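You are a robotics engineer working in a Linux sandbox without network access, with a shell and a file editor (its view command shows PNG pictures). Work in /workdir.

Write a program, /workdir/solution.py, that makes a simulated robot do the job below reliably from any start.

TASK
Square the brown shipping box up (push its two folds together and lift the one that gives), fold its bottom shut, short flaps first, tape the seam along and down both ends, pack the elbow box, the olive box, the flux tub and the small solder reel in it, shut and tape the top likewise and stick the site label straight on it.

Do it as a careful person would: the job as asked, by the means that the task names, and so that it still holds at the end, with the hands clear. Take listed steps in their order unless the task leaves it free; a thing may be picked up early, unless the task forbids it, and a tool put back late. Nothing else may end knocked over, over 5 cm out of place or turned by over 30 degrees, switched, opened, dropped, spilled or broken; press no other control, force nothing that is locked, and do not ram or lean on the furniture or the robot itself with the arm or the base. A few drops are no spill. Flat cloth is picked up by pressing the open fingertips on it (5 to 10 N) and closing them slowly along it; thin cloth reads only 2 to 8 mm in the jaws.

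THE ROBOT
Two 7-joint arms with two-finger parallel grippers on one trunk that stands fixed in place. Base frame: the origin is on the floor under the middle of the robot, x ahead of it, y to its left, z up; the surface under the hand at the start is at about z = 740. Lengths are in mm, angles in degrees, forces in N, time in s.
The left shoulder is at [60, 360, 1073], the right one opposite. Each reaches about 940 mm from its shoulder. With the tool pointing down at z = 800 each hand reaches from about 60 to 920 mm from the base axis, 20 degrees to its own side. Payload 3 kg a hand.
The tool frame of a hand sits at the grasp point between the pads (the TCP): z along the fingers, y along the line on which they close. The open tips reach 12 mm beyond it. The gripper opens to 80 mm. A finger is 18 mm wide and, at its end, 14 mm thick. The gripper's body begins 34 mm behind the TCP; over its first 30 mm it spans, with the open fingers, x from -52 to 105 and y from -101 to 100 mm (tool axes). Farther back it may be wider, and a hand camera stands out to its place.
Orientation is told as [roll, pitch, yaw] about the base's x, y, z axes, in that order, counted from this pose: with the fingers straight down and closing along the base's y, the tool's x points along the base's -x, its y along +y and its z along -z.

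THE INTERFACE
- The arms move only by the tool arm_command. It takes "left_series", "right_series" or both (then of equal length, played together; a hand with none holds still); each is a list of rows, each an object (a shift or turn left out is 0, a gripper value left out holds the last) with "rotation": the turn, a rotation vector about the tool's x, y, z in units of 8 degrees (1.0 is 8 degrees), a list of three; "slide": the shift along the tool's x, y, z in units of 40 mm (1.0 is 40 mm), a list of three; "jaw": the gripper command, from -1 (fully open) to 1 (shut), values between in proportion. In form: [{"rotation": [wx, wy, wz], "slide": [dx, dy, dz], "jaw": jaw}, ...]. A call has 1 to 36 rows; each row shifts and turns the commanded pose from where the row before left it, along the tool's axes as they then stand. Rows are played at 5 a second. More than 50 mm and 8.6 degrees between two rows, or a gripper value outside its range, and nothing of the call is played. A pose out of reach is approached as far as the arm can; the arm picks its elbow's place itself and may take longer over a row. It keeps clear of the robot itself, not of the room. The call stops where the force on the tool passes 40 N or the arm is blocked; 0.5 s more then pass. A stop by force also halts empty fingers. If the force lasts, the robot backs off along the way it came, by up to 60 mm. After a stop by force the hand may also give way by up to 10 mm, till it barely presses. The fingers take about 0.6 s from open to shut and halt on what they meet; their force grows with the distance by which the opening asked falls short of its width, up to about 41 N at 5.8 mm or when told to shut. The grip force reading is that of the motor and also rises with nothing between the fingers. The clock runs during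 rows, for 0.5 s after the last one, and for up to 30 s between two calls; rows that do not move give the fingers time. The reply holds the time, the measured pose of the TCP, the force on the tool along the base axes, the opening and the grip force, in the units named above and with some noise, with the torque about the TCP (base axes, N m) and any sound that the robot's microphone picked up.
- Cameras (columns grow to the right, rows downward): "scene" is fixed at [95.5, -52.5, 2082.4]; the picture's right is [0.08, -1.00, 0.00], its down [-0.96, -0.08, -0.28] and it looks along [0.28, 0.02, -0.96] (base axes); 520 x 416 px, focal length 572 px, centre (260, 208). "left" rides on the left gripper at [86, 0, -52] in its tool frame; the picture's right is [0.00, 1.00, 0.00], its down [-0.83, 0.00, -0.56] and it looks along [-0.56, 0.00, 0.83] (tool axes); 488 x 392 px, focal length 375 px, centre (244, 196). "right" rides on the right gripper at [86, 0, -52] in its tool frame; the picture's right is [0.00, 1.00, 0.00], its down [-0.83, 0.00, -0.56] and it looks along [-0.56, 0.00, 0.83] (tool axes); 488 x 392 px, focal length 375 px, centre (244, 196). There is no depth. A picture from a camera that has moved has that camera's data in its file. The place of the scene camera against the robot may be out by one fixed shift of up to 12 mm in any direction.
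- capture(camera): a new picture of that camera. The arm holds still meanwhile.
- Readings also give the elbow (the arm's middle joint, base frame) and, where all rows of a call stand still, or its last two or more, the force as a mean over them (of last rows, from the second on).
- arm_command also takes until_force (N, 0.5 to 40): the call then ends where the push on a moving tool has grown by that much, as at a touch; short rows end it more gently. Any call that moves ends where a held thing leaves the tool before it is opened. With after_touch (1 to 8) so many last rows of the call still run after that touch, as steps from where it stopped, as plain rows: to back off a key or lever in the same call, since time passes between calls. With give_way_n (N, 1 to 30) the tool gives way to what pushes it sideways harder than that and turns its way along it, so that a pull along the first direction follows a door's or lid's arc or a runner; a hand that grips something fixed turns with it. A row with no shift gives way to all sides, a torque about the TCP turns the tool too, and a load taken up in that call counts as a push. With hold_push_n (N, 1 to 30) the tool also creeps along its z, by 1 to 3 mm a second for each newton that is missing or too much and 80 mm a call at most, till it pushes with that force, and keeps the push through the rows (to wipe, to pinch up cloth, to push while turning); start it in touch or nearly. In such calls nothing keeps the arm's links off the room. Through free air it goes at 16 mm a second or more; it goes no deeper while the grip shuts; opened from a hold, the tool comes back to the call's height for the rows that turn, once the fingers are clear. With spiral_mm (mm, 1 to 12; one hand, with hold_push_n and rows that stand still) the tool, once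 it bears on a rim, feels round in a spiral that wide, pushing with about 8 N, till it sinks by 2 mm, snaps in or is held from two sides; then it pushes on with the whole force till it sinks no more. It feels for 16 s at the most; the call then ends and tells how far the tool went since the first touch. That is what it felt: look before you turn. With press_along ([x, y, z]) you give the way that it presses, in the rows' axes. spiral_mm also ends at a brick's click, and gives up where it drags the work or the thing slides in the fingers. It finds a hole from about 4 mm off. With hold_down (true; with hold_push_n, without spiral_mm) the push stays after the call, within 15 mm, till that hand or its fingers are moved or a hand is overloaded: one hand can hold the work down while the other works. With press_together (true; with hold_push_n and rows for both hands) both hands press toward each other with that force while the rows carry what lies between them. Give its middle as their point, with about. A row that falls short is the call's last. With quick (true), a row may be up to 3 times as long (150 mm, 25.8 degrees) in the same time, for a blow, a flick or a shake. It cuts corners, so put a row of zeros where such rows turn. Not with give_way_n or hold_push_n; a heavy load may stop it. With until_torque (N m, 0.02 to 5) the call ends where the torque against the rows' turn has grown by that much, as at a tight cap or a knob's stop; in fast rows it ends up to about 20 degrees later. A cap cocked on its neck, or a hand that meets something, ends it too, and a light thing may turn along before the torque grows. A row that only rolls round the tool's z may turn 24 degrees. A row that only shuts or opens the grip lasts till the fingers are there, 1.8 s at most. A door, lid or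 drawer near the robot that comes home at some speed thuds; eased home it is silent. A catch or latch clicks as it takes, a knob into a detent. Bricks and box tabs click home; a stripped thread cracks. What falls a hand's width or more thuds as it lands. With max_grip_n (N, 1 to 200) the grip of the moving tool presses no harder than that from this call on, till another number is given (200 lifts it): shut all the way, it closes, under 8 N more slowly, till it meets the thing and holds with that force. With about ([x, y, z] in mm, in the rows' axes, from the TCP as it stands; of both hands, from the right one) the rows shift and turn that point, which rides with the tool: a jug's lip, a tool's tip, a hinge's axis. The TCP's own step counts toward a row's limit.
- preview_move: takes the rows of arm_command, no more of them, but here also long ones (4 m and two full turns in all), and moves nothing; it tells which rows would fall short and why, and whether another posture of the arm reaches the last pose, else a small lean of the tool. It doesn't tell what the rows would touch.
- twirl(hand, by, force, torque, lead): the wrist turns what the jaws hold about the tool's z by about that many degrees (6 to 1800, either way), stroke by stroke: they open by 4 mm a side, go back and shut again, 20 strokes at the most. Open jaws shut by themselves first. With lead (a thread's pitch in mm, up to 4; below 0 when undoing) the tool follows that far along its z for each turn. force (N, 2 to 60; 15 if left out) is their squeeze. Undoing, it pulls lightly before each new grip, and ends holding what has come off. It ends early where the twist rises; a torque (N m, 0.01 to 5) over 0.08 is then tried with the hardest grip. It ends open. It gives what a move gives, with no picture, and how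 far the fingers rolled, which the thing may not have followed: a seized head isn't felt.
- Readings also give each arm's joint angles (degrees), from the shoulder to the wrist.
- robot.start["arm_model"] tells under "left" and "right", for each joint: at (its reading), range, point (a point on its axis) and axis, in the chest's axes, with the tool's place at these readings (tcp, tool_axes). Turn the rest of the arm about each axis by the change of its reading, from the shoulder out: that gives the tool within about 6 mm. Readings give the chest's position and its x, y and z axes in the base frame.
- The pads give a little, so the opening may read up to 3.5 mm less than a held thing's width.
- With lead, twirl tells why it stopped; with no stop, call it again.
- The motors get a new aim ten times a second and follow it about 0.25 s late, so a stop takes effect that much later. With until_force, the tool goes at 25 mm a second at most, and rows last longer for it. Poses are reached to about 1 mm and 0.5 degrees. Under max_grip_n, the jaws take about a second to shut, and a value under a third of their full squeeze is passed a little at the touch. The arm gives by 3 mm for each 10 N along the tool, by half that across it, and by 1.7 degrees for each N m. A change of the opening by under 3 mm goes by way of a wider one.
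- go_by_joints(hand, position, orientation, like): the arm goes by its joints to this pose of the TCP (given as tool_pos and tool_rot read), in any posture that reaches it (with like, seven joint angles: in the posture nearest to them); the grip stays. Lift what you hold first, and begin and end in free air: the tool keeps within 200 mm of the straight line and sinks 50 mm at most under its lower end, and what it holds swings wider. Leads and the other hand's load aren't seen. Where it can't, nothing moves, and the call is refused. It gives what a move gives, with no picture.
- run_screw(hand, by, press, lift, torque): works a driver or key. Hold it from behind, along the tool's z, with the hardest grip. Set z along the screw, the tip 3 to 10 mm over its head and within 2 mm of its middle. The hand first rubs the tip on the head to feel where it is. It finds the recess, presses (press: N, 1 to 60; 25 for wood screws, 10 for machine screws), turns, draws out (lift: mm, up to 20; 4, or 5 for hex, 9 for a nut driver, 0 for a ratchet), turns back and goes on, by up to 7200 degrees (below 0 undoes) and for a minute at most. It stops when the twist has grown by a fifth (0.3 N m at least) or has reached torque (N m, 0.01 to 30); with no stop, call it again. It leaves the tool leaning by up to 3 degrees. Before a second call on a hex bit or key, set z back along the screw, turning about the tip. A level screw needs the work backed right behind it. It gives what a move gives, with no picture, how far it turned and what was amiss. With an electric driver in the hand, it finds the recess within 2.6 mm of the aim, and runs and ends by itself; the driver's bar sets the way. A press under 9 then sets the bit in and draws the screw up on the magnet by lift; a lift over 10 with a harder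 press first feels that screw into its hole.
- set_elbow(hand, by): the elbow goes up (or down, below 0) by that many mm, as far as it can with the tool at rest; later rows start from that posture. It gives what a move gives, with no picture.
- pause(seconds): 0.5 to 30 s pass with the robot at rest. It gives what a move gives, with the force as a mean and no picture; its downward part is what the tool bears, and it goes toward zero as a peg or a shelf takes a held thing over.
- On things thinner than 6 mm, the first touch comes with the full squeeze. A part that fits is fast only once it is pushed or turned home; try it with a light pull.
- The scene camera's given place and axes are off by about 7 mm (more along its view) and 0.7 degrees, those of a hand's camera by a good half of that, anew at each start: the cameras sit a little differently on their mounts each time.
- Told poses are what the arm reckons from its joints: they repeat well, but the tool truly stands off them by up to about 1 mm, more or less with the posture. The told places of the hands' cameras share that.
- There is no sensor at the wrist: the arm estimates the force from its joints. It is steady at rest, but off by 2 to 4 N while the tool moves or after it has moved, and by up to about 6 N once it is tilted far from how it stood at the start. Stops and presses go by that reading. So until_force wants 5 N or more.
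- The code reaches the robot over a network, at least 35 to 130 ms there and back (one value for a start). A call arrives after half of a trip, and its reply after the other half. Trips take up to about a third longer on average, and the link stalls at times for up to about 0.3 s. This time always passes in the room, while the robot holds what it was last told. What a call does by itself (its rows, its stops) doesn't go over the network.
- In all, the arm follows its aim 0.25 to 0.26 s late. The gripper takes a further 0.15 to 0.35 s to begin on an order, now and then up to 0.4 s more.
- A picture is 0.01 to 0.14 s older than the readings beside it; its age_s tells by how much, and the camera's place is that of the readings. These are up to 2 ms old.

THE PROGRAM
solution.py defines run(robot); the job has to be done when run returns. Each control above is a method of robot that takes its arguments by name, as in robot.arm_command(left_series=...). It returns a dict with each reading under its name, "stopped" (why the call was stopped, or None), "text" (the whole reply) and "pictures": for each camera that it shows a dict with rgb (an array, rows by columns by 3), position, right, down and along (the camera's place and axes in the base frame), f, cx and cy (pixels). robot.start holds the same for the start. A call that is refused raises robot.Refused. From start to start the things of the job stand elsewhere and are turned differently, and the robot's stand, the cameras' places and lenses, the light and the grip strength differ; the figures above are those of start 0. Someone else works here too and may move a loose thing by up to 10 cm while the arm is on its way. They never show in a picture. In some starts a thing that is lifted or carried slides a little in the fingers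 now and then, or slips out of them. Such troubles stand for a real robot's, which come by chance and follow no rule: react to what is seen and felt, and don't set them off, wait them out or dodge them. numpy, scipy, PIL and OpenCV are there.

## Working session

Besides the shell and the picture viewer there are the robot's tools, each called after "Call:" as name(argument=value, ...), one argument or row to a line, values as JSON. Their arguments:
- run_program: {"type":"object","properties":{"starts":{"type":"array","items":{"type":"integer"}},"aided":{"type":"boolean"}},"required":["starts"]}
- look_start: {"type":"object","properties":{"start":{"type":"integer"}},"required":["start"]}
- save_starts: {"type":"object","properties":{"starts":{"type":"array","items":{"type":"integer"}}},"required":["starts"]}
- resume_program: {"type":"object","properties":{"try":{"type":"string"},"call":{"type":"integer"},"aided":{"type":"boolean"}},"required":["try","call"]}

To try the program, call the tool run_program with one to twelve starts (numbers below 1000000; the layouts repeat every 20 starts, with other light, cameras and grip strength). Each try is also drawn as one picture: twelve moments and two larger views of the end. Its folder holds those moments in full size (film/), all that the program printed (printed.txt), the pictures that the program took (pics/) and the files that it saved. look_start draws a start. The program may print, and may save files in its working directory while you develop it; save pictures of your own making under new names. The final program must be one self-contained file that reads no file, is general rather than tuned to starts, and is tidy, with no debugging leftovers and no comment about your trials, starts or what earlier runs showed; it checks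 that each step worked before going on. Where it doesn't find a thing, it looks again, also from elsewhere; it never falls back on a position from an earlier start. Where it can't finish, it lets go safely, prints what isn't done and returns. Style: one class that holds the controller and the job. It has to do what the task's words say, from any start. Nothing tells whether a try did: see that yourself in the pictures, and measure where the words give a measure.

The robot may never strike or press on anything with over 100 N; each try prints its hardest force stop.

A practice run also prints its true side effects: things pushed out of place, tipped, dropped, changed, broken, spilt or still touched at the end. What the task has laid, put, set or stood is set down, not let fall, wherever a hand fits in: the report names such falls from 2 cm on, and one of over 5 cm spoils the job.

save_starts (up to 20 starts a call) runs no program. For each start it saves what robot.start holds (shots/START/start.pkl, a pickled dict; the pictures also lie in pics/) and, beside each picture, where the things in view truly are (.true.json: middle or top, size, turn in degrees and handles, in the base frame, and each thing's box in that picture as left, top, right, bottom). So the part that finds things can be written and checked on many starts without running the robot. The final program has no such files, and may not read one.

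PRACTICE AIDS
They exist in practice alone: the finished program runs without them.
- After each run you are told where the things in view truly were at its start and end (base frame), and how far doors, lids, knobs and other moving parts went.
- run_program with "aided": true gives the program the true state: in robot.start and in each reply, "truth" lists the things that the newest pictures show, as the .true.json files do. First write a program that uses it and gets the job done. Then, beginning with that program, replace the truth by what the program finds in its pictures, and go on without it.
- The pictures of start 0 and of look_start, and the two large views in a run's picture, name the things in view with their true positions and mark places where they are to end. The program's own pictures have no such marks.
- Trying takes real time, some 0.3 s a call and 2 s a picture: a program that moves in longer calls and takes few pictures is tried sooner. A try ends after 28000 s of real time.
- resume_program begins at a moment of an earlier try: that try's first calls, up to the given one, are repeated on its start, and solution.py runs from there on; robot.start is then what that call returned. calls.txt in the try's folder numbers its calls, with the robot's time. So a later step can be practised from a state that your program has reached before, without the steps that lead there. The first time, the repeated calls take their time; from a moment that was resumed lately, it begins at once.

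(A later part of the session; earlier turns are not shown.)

Call:
run_program(
  starts=[0,1,6,17,19],
  aided=true,
)

```text
start 0: the program ran to its end; ended at 189 s after 68 calls; force stops 0; side effects: order gun is still touched; picture: runs/070_start0/film.png
truly, at the start (base frame, mm): elbow box middle [354.0, 299.0, 764.0], turned 6.0 degrees; brown shipping box inside top [384.0, -153.0, 828.0], turned -73.0 degrees; olive box middle [461.0, 220.0, 760.0], turned 6.0 degrees; flux tub middle [454.0, 310.0, 764.0], turned 6.0 degrees; small solder reel middle [359.0, 209.0, 759.0], turned 6.0 degrees; site label middle [590.0, 61.0, 815.0], turned -108.0 degrees; brown shipping box front top flap middle [517.0, -112.0, 742.0], turned to 0.0 degrees (shut 90.0, open 0.0); brown shipping box left top flap middle [503.0, -80.0, 749.0], turned to 0.0 degrees (shut 90.0, open 0.0); brown shipping box back top flap middle [567.0, -275.0, 752.0], turned to 0.0 degrees (shut 90.0, open 0.0); brown shipping box left wall middle [417.0, -106.0, 749.0], turned to 2.0 degrees (shut 90.0, open 0.0); label feeder middle [615.0, 53.0, 777.0], turned -108.0 degrees; brown shipping box back wall middle [477.0, -302.0, 752.0], turned to 178.0 degrees (shut 90.0, open 0.0); order tray middle [404.0, 259.0, 746.0], turned 6.0 degrees; shipping box leaflet middle [854.0, -196.0, 873.0], turned -93.0 degrees; brown shipping box left bottom flap middle [331.0, -133.0, 749.0], turned to 0.0 degrees (shut 90.0, open 0.0); brown shipping box front bottom flap middle [337.0, -167.0, 742.0], turned to 0.0 degrees (shut 90.0, open 0.0)
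truly, at the end (base frame, mm): brown shipping box middle [405.0, -174.0, 876.0], turned -94.0 degrees; elbow box middle [354.0, 299.0, 764.0], turned 6.0 degrees; olive box middle [461.0, 220.0, 760.0], turned 6.0 degrees; flux tub middle [454.0, 310.0, 764.0], turned 6.0 degrees; small solder reel middle [359.0, 209.0, 759.0], turned 6.0 degrees; site label middle [590.0, 61.0, 815.0], turned -108.0 degrees; red tape gun middle [496.0, -474.0, 1178.0], turned -5.0 degrees; order tray middle [404.0, 259.0, 746.0], turned 6.0 degrees; brown shipping box right bottom flap middle [485.0, -257.0, 922.0], turned to 91.5 degrees (shut 90.0, open 0.0)
truly, parts that move: brown shipping box front top flap turns from 90 (shut) to 0 (open) degrees: 0 at the start, 0 to 0.8 on the way, 0.7 at the end; brown shipping box left top flap turns from 90 (shut) to 0 (open) degrees: 0 at the start, 0 to 0 on the way, 0 at the end; brown shipping box back top flap turns from 90 (shut) to 0 (open) degrees: 0 at the start, 0 to 0.4 on the way, 0.3 at the end; brown shipping box left wall turns from 90 (shut) to 0 (open) degrees: 2 at the start, 2 to 130.2 on the way, 91 at the end; brown shipping box back wall turns from 90 (shut) to 0 (open) degrees: 178 at the start, 49.8 to 178 on the way, 89 at the end; brown shipping box left bottom flap turns from 90 (shut) to 0 (open) degrees: 0 at the start, 0 to 149 on the way, 90.4 at the end; brown shipping box front bottom flap turns from 90 (shut) to 0 (open) degrees: 0 at the start, 0 to 88.7 on the way, 52.1 at the end; brown shipping box back bottom flap turns from 90 (shut) to 0 (open) degrees: 0 at the start, 0 to 90.1 on the way, 53 at the end
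TROUBLE tape its bottom the right hand found no way: it found no way there; nothing moved ['tape_bottom:924', 'tape:918', 'run_tape:869', 'swing:1122']

start 1: the program ran to its end; ended at 259 s after 98 calls; force stops 0; side effects: order gun is still touched; picture: runs/070_start1/film.png
truly, at the start (base frame, mm): elbow box middle [623.0, 253.0, 764.0], turned -83.0 degrees; brown shipping box inside top [527.0, -209.0, 828.0], turned -87.0 degrees; olive box middle [545.0, 146.0, 760.0], turned -83.0 degrees; flux tub middle [635.0, 154.0, 764.0], turned -83.0 degrees; small solder reel middle [533.0, 248.0, 759.0], turned -83.0 degrees; site label middle [762.0, 26.0, 815.0], turned -84.0 degrees; order tray middle [583.0, 203.0, 746.0], turned -83.0 degrees; brown shipping box back top flap middle [675.0, -370.0, 752.0], turned to 0.0 degrees (shut 90.0, open 0.0); brown shipping box back wall middle [581.0, -376.0, 752.0], turned to 178.0 degrees (shut 90.0, open 0.0); brown shipping box front top flap middle [665.0, -201.0, 742.0], turned to 0.0 degrees (shut 90.0, open 0.0); brown shipping box left top flap middle [659.0, -166.0, 749.0], turned to 0.0 degrees (shut 90.0, open 0.0); brown shipping box left wall middle [569.0, -171.0, 749.0], turned to 2.0 degrees (shut 90.0, open 0.0); brown shipping box back bottom flap middle [487.0, -381.0, 752.0], turned to 0.0 degrees (shut 90.0, open 0.0); brown shipping box front bottom flap middle [477.0, -212.0, 742.0], turned to 0.0 degrees (shut 90.0, open 0.0); brown shipping box left bottom flap middle [479.0, -176.0, 749.0], turned to 0.0 degrees (shut 90.0, open 0.0); shipping box leaflet middle [945.0, -343.0, 873.0], turned -89.0 degrees
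truly, at the end (base frame, mm): brown shipping box middle [413.0, -423.0, 876.0], turned -97.0 degrees; elbow box middle [623.0, 253.0, 764.0], turned -83.0 degrees; olive box middle [545.0, 146.0, 760.0], turned -83.0 degrees; flux tub middle [635.0, 154.0, 764.0], turned -83.0 degrees; small solder reel middle [533.0, 248.0, 759.0], turned -83.0 degrees; site label middle [762.0, 26.0, 815.0], turned -84.0 degrees; red tape gun middle [510.0, -335.0, 1047.0], turned 83.0 degrees; brown shipping box back bottom flap middle [543.0, -434.0, 927.0], turned to 90.0 degrees (shut 90.0, open 0.0); brown shipping box front bottom flap middle [456.0, -428.0, 927.0], turned to 90.0 degrees (shut 90.0, open 0.0); brown shipping box right bottom flap middle [489.0, -509.0, 923.0], turned to 89.7 degrees (shut 90.0, open 0.0); brown shipping box left bottom flap middle [510.0, -353.0, 923.0], turned to 89.7 degrees (shut 90.0, open 0.0); brown shipping box left wall middle [514.0, -310.0, 876.0], turned to 91.5 degrees (shut 90.0, open 0.0); brown shipping box back wall middle [586.0, -439.0, 876.0], turned to 88.5 degrees (shut 90.0, open 0.0); brown shipping box left top flap middle [514.0, -310.0, 787.0], turned to 0.0 degrees (shut 90.0, open 0.0); label feeder middle [788.0, 29.0, 777.0], turned -84.0 degrees; brown shipping box back top flap middle [586.0, -439.0, 783.0], turned to -0.8 degrees (shut 90.0, open 0.0)
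truly, parts that move: brown shipping box back top flap turns from 90 (shut) to 0 (open) degrees: 0 at the start, -1.2 to 0.4 on the way, -0.8 at the end; brown shipping box back wall turns from 90 (shut) to 0 (open) degrees: 178 at the start, 49.3 to 178 on the way, 88.5 at the end; brown shipping box front top flap turns from 90 (shut) to 0 (open) degrees: 0 at the start, 0 to 2.8 on the way, 1.3 at the end; brown shipping box left top flap turns from 90 (shut) to 0 (open) degrees: 0 at the start, 0 to 0 on the way, 0 at the end; brown shipping box left wall turns from 90 (shut) to 0 (open) degrees: 2 at the start, 2 to 130.7 on the way, 91.5 at the end; brown shipping box back bottom flap turns from 90 (shut) to 0 (open) degrees: 0 at the start, 0 to 90.3 on the way, 90 at the end; brown shipping box front bottom flap turns from 90 (shut) to 0 (open) degrees: 0 at the start, 0 to 90.3 on the way, 90 at the end; brown shipping box left bottom flap turns from 90 (shut) to 0 (open) degrees: 0 at the start, 0 to 147.4 on the way, 89.7 at the end
TROUBLE tape its bottom the box gives way to the tape gun ['tape_bottom:924', 'tape:918', 'run_tape:890']

start 6: the program ran to its end; ended at 359 s after 136 calls; force stops 1, the hardest at 42 N; side effects: order label feed is still touched; picture: runs/070_start6/film.png
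truly, at the start (base frame, mm): elbow box middle [452.0, 174.0, 764.0], turned -82.0 degrees; brown shipping box inside top [454.0, -149.0, 828.0], turned -87.0 degrees; olive box middle [375.0, 66.0, 760.0], turned -82.0 degrees; flux tub middle [465.0, 75.0, 764.0], turned -82.0 degrees; site label middle [598.0, 82.0, 815.0], turned -104.0 degrees; brown shipping box back top flap middle [603.0, -310.0, 752.0], turned to 0.0 degrees (shut 90.0, open 0.0); shipping box leaflet middle [849.0, -226.0, 873.0], turned -100.0 degrees; brown shipping box back wall middle [509.0, -316.0, 752.0], turned to 178.0 degrees (shut 90.0, open 0.0); label feeder middle [623.0, 76.0, 777.0], turned -104.0 degrees; brown shipping box front top flap middle [593.0, -141.0, 742.0], turned to 0.0 degrees (shut 90.0, open 0.0); brown shipping box left top flap middle [587.0, -106.0, 749.0], turned to 0.0 degrees (shut 90.0, open 0.0); brown shipping box back bottom flap middle [415.0, -321.0, 752.0], turned to 0.0 degrees (shut 90.0, open 0.0); brown shipping box left wall middle [497.0, -111.0, 749.0], turned to 2.0 degrees (shut 90.0, open 0.0); red tape gun middle [495.0, -530.0, 769.0], turned 11.0 degrees; order tray middle [413.0, 124.0, 746.0], turned -82.0 degrees; brown shipping box front bottom flap middle [405.0, -152.0, 742.0], turned to 0.0 degrees (shut 90.0, open 0.0)
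truly, at the end (base frame, mm): brown shipping box middle [577.0, -164.0, 792.0], turned -90.0 degrees; elbow box middle [452.0, 174.0, 764.0], turned -82.0 degrees; olive box middle [374.0, 56.0, 760.0], turned -82.0 degrees; flux tub middle [465.0, 75.0, 764.0], turned -82.0 degrees; small solder reel middle [362.0, 168.0, 759.0], turned -82.0 degrees; brown shipping box right wall middle [490.0, -284.0, 792.0], turned to 91.6 degrees (shut 90.0, open 0.0); brown shipping box left wall middle [490.0, -40.0, 792.0], turned to 91.6 degrees (shut 90.0, open 0.0); brown shipping box left top flap middle [490.0, -40.0, 882.0], turned to 0.0 degrees (shut 90.0, open 0.0); brown shipping box right top flap middle [490.0, -284.0, 882.0], turned to -0.0 degrees (shut 90.0, open 0.0); brown shipping box left bottom flap middle [489.0, -83.0, 746.0], turned to 89.9 degrees (shut 90.0, open 0.0); label feeder middle [623.0, 76.0, 777.0], turned -104.0 degrees; brown shipping box front top flap middle [576.0, -164.0, 886.0], turned to 0.9 degrees (shut 90.0, open 0.0); brown shipping box front bottom flap middle [533.0, -164.0, 742.0], turned to 90.2 degrees (shut 90.0, open 0.0); brown shipping box back bottom flap middle [446.0, -159.0, 742.0], turned to 90.1 degrees (shut 90.0, open 0.0); brown shipping box back wall middle [403.0, -159.0, 792.0], turned to 88.4 degrees (shut 90.0, open 0.0); brown shipping box back top flap middle [404.0, -159.0, 886.0], turned to 0.7 degrees (shut 90.0, open 0.0)
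truly, parts that move: brown shipping box back top flap turns from 90 (shut) to 0 (open) degrees: 0 at the start, -0.9 to 0.7 on the way, 0.7 at the end; brown shipping box back wall turns from 90 (shut) to 0 (open) degrees: 178 at the start, 50.5 to 178 on the way, 88.4 at the end; brown shipping box front top flap turns from 90 (shut) to 0 (open) degrees: 0 at the start, 0 to 2.8 on the way, 0.9 at the end; brown shipping box left top flap turns from 90 (shut) to 0 (open) degrees: 0 at the start, 0 to 0 on the way, 0 at the end; brown shipping box back bottom flap turns from 90 (shut) to 0 (open) degrees: 0 at the start, 0 to 90.3 on the way, 90.1 at the end; brown shipping box left wall turns from 90 (shut) to 0 (open) degrees: 2 at the start, 2 to 129.5 on the way, 91.6 at the end; brown shipping box front bottom flap turns from 90 (shut) to 0 (open) degrees: 0 at the start, 0 to 90.3 on the way, 90.2 at the end; brown shipping box left bottom flap turns from 90 (shut) to 0 (open) degrees: 0 at the start, 0 to 148.1 on the way, 89.9 at the end
TROUBLE turn it upright stopped in row 2 (left hand): the force on the tool passed its limit at 42 N (the readings are from after the stop); the commanded pose is now the measured one ['turn_upright:662', 'quarter_turn:649', 'move_both:255']

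start 17: the program ran to its end; ended at 297 s after 115 calls; force stops 0; side effects: none; picture: runs/070_start17/film.png
truly, at the start (base frame, mm): brown shipping box middle [445.0, -135.0, 742.0], turned -90.0 degrees; elbow box middle [359.0, 72.0, 764.0], turned 91.0 degrees; brown shipping box inside top [400.0, -135.0, 828.0], turned -90.0 degrees; olive box middle [448.0, 170.0, 760.0], turned 91.0 degrees; flux tub middle [358.0, 172.0, 764.0], turned 91.0 degrees; small solder reel middle [449.0, 68.0, 759.0], turned 91.0 degrees; site label middle [589.0, 90.0, 815.0], turned -90.0 degrees; label feeder middle [615.0, 90.0, 777.0], turned -90.0 degrees; brown shipping box back wall middle [445.0, -305.0, 752.0], turned to 178.0 degrees (shut 90.0, open 0.0); brown shipping box back top flap middle [539.0, -305.0, 752.0], turned to 0.0 degrees (shut 90.0, open 0.0); order tray middle [404.0, 117.0, 746.0], turned 91.0 degrees; brown shipping box back bottom flap middle [351.0, -305.0, 752.0], turned to 0.0 degrees (shut 90.0, open 0.0); brown shipping box front top flap middle [539.0, -135.0, 742.0], turned to 0.0 degrees (shut 90.0, open 0.0); brown shipping box left wall middle [445.0, -100.0, 749.0], turned to 2.0 degrees (shut 90.0, open 0.0); brown shipping box left top flap middle [535.0, -100.0, 749.0], turned to 0.0 degrees (shut 90.0, open 0.0); brown shipping box front bottom flap middle [351.0, -135.0, 742.0], turned to 0.0 degrees (shut 90.0, open 0.0)
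truly, at the end (base frame, mm): brown shipping box middle [402.0, -157.0, 876.0], turned -93.0 degrees; elbow box middle [359.0, 72.0, 764.0], turned 91.0 degrees; brown shipping box inside top [488.0, -162.0, 921.0], turned -93.0 degrees; olive box middle [448.0, 170.0, 760.0], turned 91.0 degrees; flux tub middle [358.0, 172.0, 764.0], turned 91.0 degrees; small solder reel middle [449.0, 68.0, 759.0], turned 91.0 degrees; site label middle [589.0, 90.0, 815.0], turned -90.0 degrees; brown shipping box right bottom flap middle [483.0, -238.0, 922.0], turned to 91.3 degrees (shut 90.0, open 0.0); brown shipping box right wall middle [482.0, -281.0, 876.0], turned to 91.6 degrees (shut 90.0, open 0.0); red tape gun middle [468.0, -569.0, 769.0], turned 0.0 degrees; brown shipping box front bottom flap middle [445.0, -160.0, 927.0], turned to 90.3 degrees (shut 90.0, open 0.0); brown shipping box back bottom flap middle [532.0, -160.0, 927.0], turned to 90.3 degrees (shut 90.0, open 0.0); brown shipping box right top flap middle [482.0, -281.0, 787.0], turned to -0.0 degrees (shut 90.0, open 0.0); brown shipping box left wall middle [496.0, -38.0, 876.0], turned to 91.6 degrees (shut 90.0, open 0.0); brown shipping box left bottom flap middle [494.0, -81.0, 923.0], turned to 90.5 degrees (shut 90.0, open 0.0); order tray middle [404.0, 117.0, 746.0], turned 91.0 degrees
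truly, parts that move: brown shipping box back wall turns from 90 (shut) to 0 (open) degrees: 178 at the start, 49.5 to 178 on the way, 88.4 at the end; brown shipping box back top flap turns from 90 (shut) to 0 (open) degrees: 0 at the start, -1.2 to 0.4 on the way, 0.2 at the end; brown shipping box back bottom flap turns from 90 (shut) to 0 (open) degrees: 0 at the start, 0 to 90.3 on the way, 90.3 at the end; brown shipping box front top flap turns from 90 (shut) to 0 (open) degrees: 0 at the start, 0 to 2.9 on the way, 1.3 at the end; brown shipping box left wall turns from 90 (shut) to 0 (open) degrees: 2 at the start, 2 to 130.5 on the way, 91.6 at the end; brown shipping box left top flap turns from 90 (shut) to 0 (open) degrees: 0 at the start, 0 to 0 on the way, 0 at the end; brown shipping box front bottom flap turns from 90 (shut) to 0 (open) degrees: 0 at the start, 0 to 90.4 on the way, 90.3 at the end; brown shipping box left bottom flap turns from 90 (shut) to 0 (open) degrees: 0 at the start, 0 to 148.1 on the way, 90.5 at the end
TROUBLE tape its bottom the tape does not run the whole way ['tape_bottom:924']

start 19: the program ran to its end; ended at 19 s after 15 calls; force stops 0; side effects: none; picture: runs/070_start19/film.png
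truly, at the start (base frame, mm): elbow box middle [485.0, 100.0, 764.0], turned -179.0 degrees; brown shipping box inside top [481.0, -181.0, 828.0], turned -114.0 degrees; olive box middle [386.0, 188.0, 760.0], turned -179.0 degrees; flux tub middle [385.0, 98.0, 764.0], turned -179.0 degrees; small solder reel middle [488.0, 190.0, 759.0], turned -179.0 degrees; site label middle [635.0, 61.0, 815.0], turned -110.0 degrees; label feeder middle [659.0, 53.0, 777.0], turned -110.0 degrees; brown shipping box back top flap middle [539.0, -393.0, 752.0], turned to 0.0 degrees (shut 90.0, open 0.0); brown shipping box back wall middle [453.0, -355.0, 752.0], turned to 178.0 degrees (shut 90.0, open 0.0); brown shipping box front top flap middle [608.0, -237.0, 742.0], turned to 0.0 degrees (shut 90.0, open 0.0); brown shipping box left top flap middle [618.0, -204.0, 749.0], turned to 0.0 degrees (shut 90.0, open 0.0); brown shipping box left wall middle [536.0, -167.0, 749.0], turned to 2.0 degrees (shut 90.0, open 0.0); brown shipping box back bottom flap middle [367.0, -317.0, 752.0], turned to 0.0 degrees (shut 90.0, open 0.0); order tray middle [439.0, 144.0, 746.0], turned -179.0 degrees; red tape gun middle [553.0, -529.0, 769.0], turned -10.0 degrees; brown shipping box front bottom flap middle [436.0, -161.0, 742.0], turned to 0.0 degrees (shut 90.0, open 0.0)
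truly, at the end (base frame, mm): brown shipping box middle [522.0, -199.0, 742.0], turned -114.0 degrees; elbow box middle [485.0, 100.0, 764.0], turned -179.0 degrees; brown shipping box inside top [481.0, -181.0, 828.0], turned -114.0 degrees; olive box middle [386.0, 188.0, 760.0], turned -179.0 degrees; flux tub middle [385.0, 98.0, 764.0], turned -179.0 degrees; small solder reel middle [488.0, 190.0, 759.0], turned -179.0 degrees; site label middle [635.0, 61.0, 815.0], turned -110.0 degrees
truly, parts that move: brown shipping box back top flap turns from 90 (shut) to 0 (open) degrees: 0 at the start, 0 to 0 on the way, 0 at the end; brown shipping box back wall turns from 90 (shut) to 0 (open) degrees: 178 at the start, 178 to 178 on the way, 178 at the end; brown shipping box front top flap turns from 90 (shut) to 0 (open) degrees: 0 at the start, 0 to 0 on the way, 0 at the end; brown shipping box left top flap turns from 90 (shut) to 0 (open) degrees: 0 at the start, 0 to 0 on the way, 0 at the end; brown shipping box left wall turns from 90 (shut) to 0 (open) degrees: 2 at the start, 2 to 2 on the way, 2 at the end; brown shipping box back bottom flap turns from 90 (shut) to 0 (open) degrees: 0 at the start, 0 to 0 on the way, 0 at the end; brown shipping box front bottom flap turns from 90 (shut) to 0 (open) degrees: 0 at the start, 0 to 0 on the way, 0 at the end
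TROUBLE find the things not found: olive box []
```

```bash
cd /workdir && wc -l dev/p*.py && cat b.sh && cat dev/harness.py
```

```text
  531 dev/p1.py
  180 dev/p2.py
  223 dev/p3.py
   65 dev/p4.py
   60 dev/p5.py
   31 dev/p9.py
 1090 total
#!/bin/bash
# ./b.sh final | ./b.sh [LAST] [run_dir_prefix stage]   (V=1 for forces)
cd /workdir; cat dev/p[1-9].py > solution.py
[ "$1" = final ] && exit
S=None
if [ -n "$2" ]; then f=$(ls runs/$2*/state$3.pkl runs/$2*/*/state$3.pkl 2>/dev/null | head -1); S="'$(base64 -w0 $f)'"; python3 -c "import pickle;print('$f call',pickle.load(open('$f','rb'))[1])"; fi
{ echo "LAST=${1:-99}; VERBOSE=${V:-0}; STATE=$S"; cat dev/harness.py; [ -n "$X" ] && cat $X; } >> solution.py
python3 -m py_compile solution.py

# ======== development harness ========
import pickle, base64, sys, traceback
np.set_printoptions(suppress=True, precision=1, linewidth=200)
class Counted:
    def __init__(s, r): s.r = r; s.n = 0; s.start = r.start; s.Refused = r.Refused
    def __getattr__(s, k):
        def f(**kw):
            s.n += 1; return getattr(s.r, k)(**kw)
        return f
class Dev(Packer):
    truth = {}
    def where(s): return [f'{f.name}:{f.lineno}' for f in traceback.extract_stack() if f.name not in ('where', 'roll', 'attempt', 'move', 'move_both', 'note', 'log')][-1]
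    def log(s, *a): print(f'[{s.robot.n} {s.where()}]', *a)
    def note(s, reply):
        super().note(reply)
        for l in reply['text'].splitlines():
            if l.startswith('heard') or 'leant' in l or 'out of reach' in l: s.log(l[:260])
        if reply.get('stopped'): s.log('STOP', reply['stopped'][:110], s.pose('left')[0], s.pose('right')[0])
        for h in HANDS:
            q = np.array(reply.get(h + '_joint angles', [0, 0, 0, 90, 0, 90, 0]))
            m = np.minimum(q - vec(-164, -99, -164, 6, -164, -33, -209), vec(164, 99, 164, 174, 164, 179, 119) - q).min()
            if m < 8 and np.abs(q - getattr(s, 'q' + h, 0)).max() > 8: s.log('LIMIT', h, q); setattr(s, 'q' + h, q)
        if 'out of reach' in reply['text'] or VERBOSE > 1: s.log(*[vec(*reply[h + k]).round().astype(int) for h in HANDS for k in ('_tool_pos', '_joint angles', '_elbow')])
        return reply
    def attempt(s, *a, **k):
        r = super().attempt(*a, **k)
        if k.get('pressing') and VERBOSE: s.log('F', s.force('left'), s.force('right'), s.opening('left'), s.opening('right'))
        return r
    def swing(s, h, *a, **k):
        q = vec(*s.readings[h + '_joint angles']); super().swing(h, *a, **k); s.log('swing', h, q.round(), vec(*s.readings[h + '_joint angles']).round())
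    def capture(s, hand):
        r = s.robot.capture(camera=hand); s.truth = {t['name'].replace('brown shipping ', ''): t for t in r.get('truth') or []}
        return r['pictures'][hand]
    def find(s, name, *a, **k):
        p = super().find(name, *a, **k); T = s.truth
        ang = ' '.join(''.join(w[0] for w in k.split()[1:]) + '=%.0f' % v['now'] for k, v in sorted(T.items()) if 'now' in v and abs(v['now']) > 0.6) if name == 'box' else ''
        t = T.get({'box': 'box inside', 'label': 'site label', 'tape gun': 'red tape gun'}.get(name, name), {})
        print(f'[{s.robot.n}] found', name, p, 'true', t.get('top', t.get('centre')), t.get('yaw'), ang); return p
    def sight_gun(s, reach=None):
        super().sight_gun(reach); s.log('gun reach', reach and round(reach, 1), s.roller_in_tool)
    def roll(s, top, *places, **k):
        super().roll(top, *places, **k)
        position, axes = s.pose('right'); m, u, v = box_frame(s.box, top); q = position + axes @ s.roller_in_tool - m
        s.log('roller', vec(*places[-1]), vec(q @ u, q[2], q @ v), s.opening('right'), vec(*s.readings['right_joint angles']).round().astype(int), vec(*s.readings['right_elbow']).round().astype(int))
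    def work(s):
        steps = s.steps(); first = 0
        if STATE:
            first, s.robot.n, state = pickle.loads(base64.b64decode(STATE)); s.__dict__.update(state)
        for i, (name, step) in list(enumerate(steps + [('end', None)]))[first:]:
            state = {k: v for k, v in s.__dict__.items() if k not in ('robot', 'readings', 'truth', 'view')}
            pickle.dump((i, s.robot.n, state), open(f'state{i}.pkl', 'wb'))
            if step is None or i > LAST: print('DONE'); break
            print(f'== {i} {name} (call {s.robot.n})')
            try: step()
            except (Trouble, s.robot.Refused) as e:
                print('TROUBLE', name, e, [f'{f.name}:{f.lineno}' for f in traceback.extract_tb(e.__traceback__)][1:-1]); return
            if i == 0: print('box', s.box, 'gun', s.gun, 'label', s.label, 'work', s.work_place, 'mount', *s.mount_error.values())
import builtins
LOG = open('log.txt', 'w')
def print(*a):
    builtins.print(*a, file=LOG, flush=True)
    if str(a[0]).startswith(('TROUBLE', 'DONE')): builtins.print(*a)
def run(robot):
    Dev(Counted(robot)).work()
```

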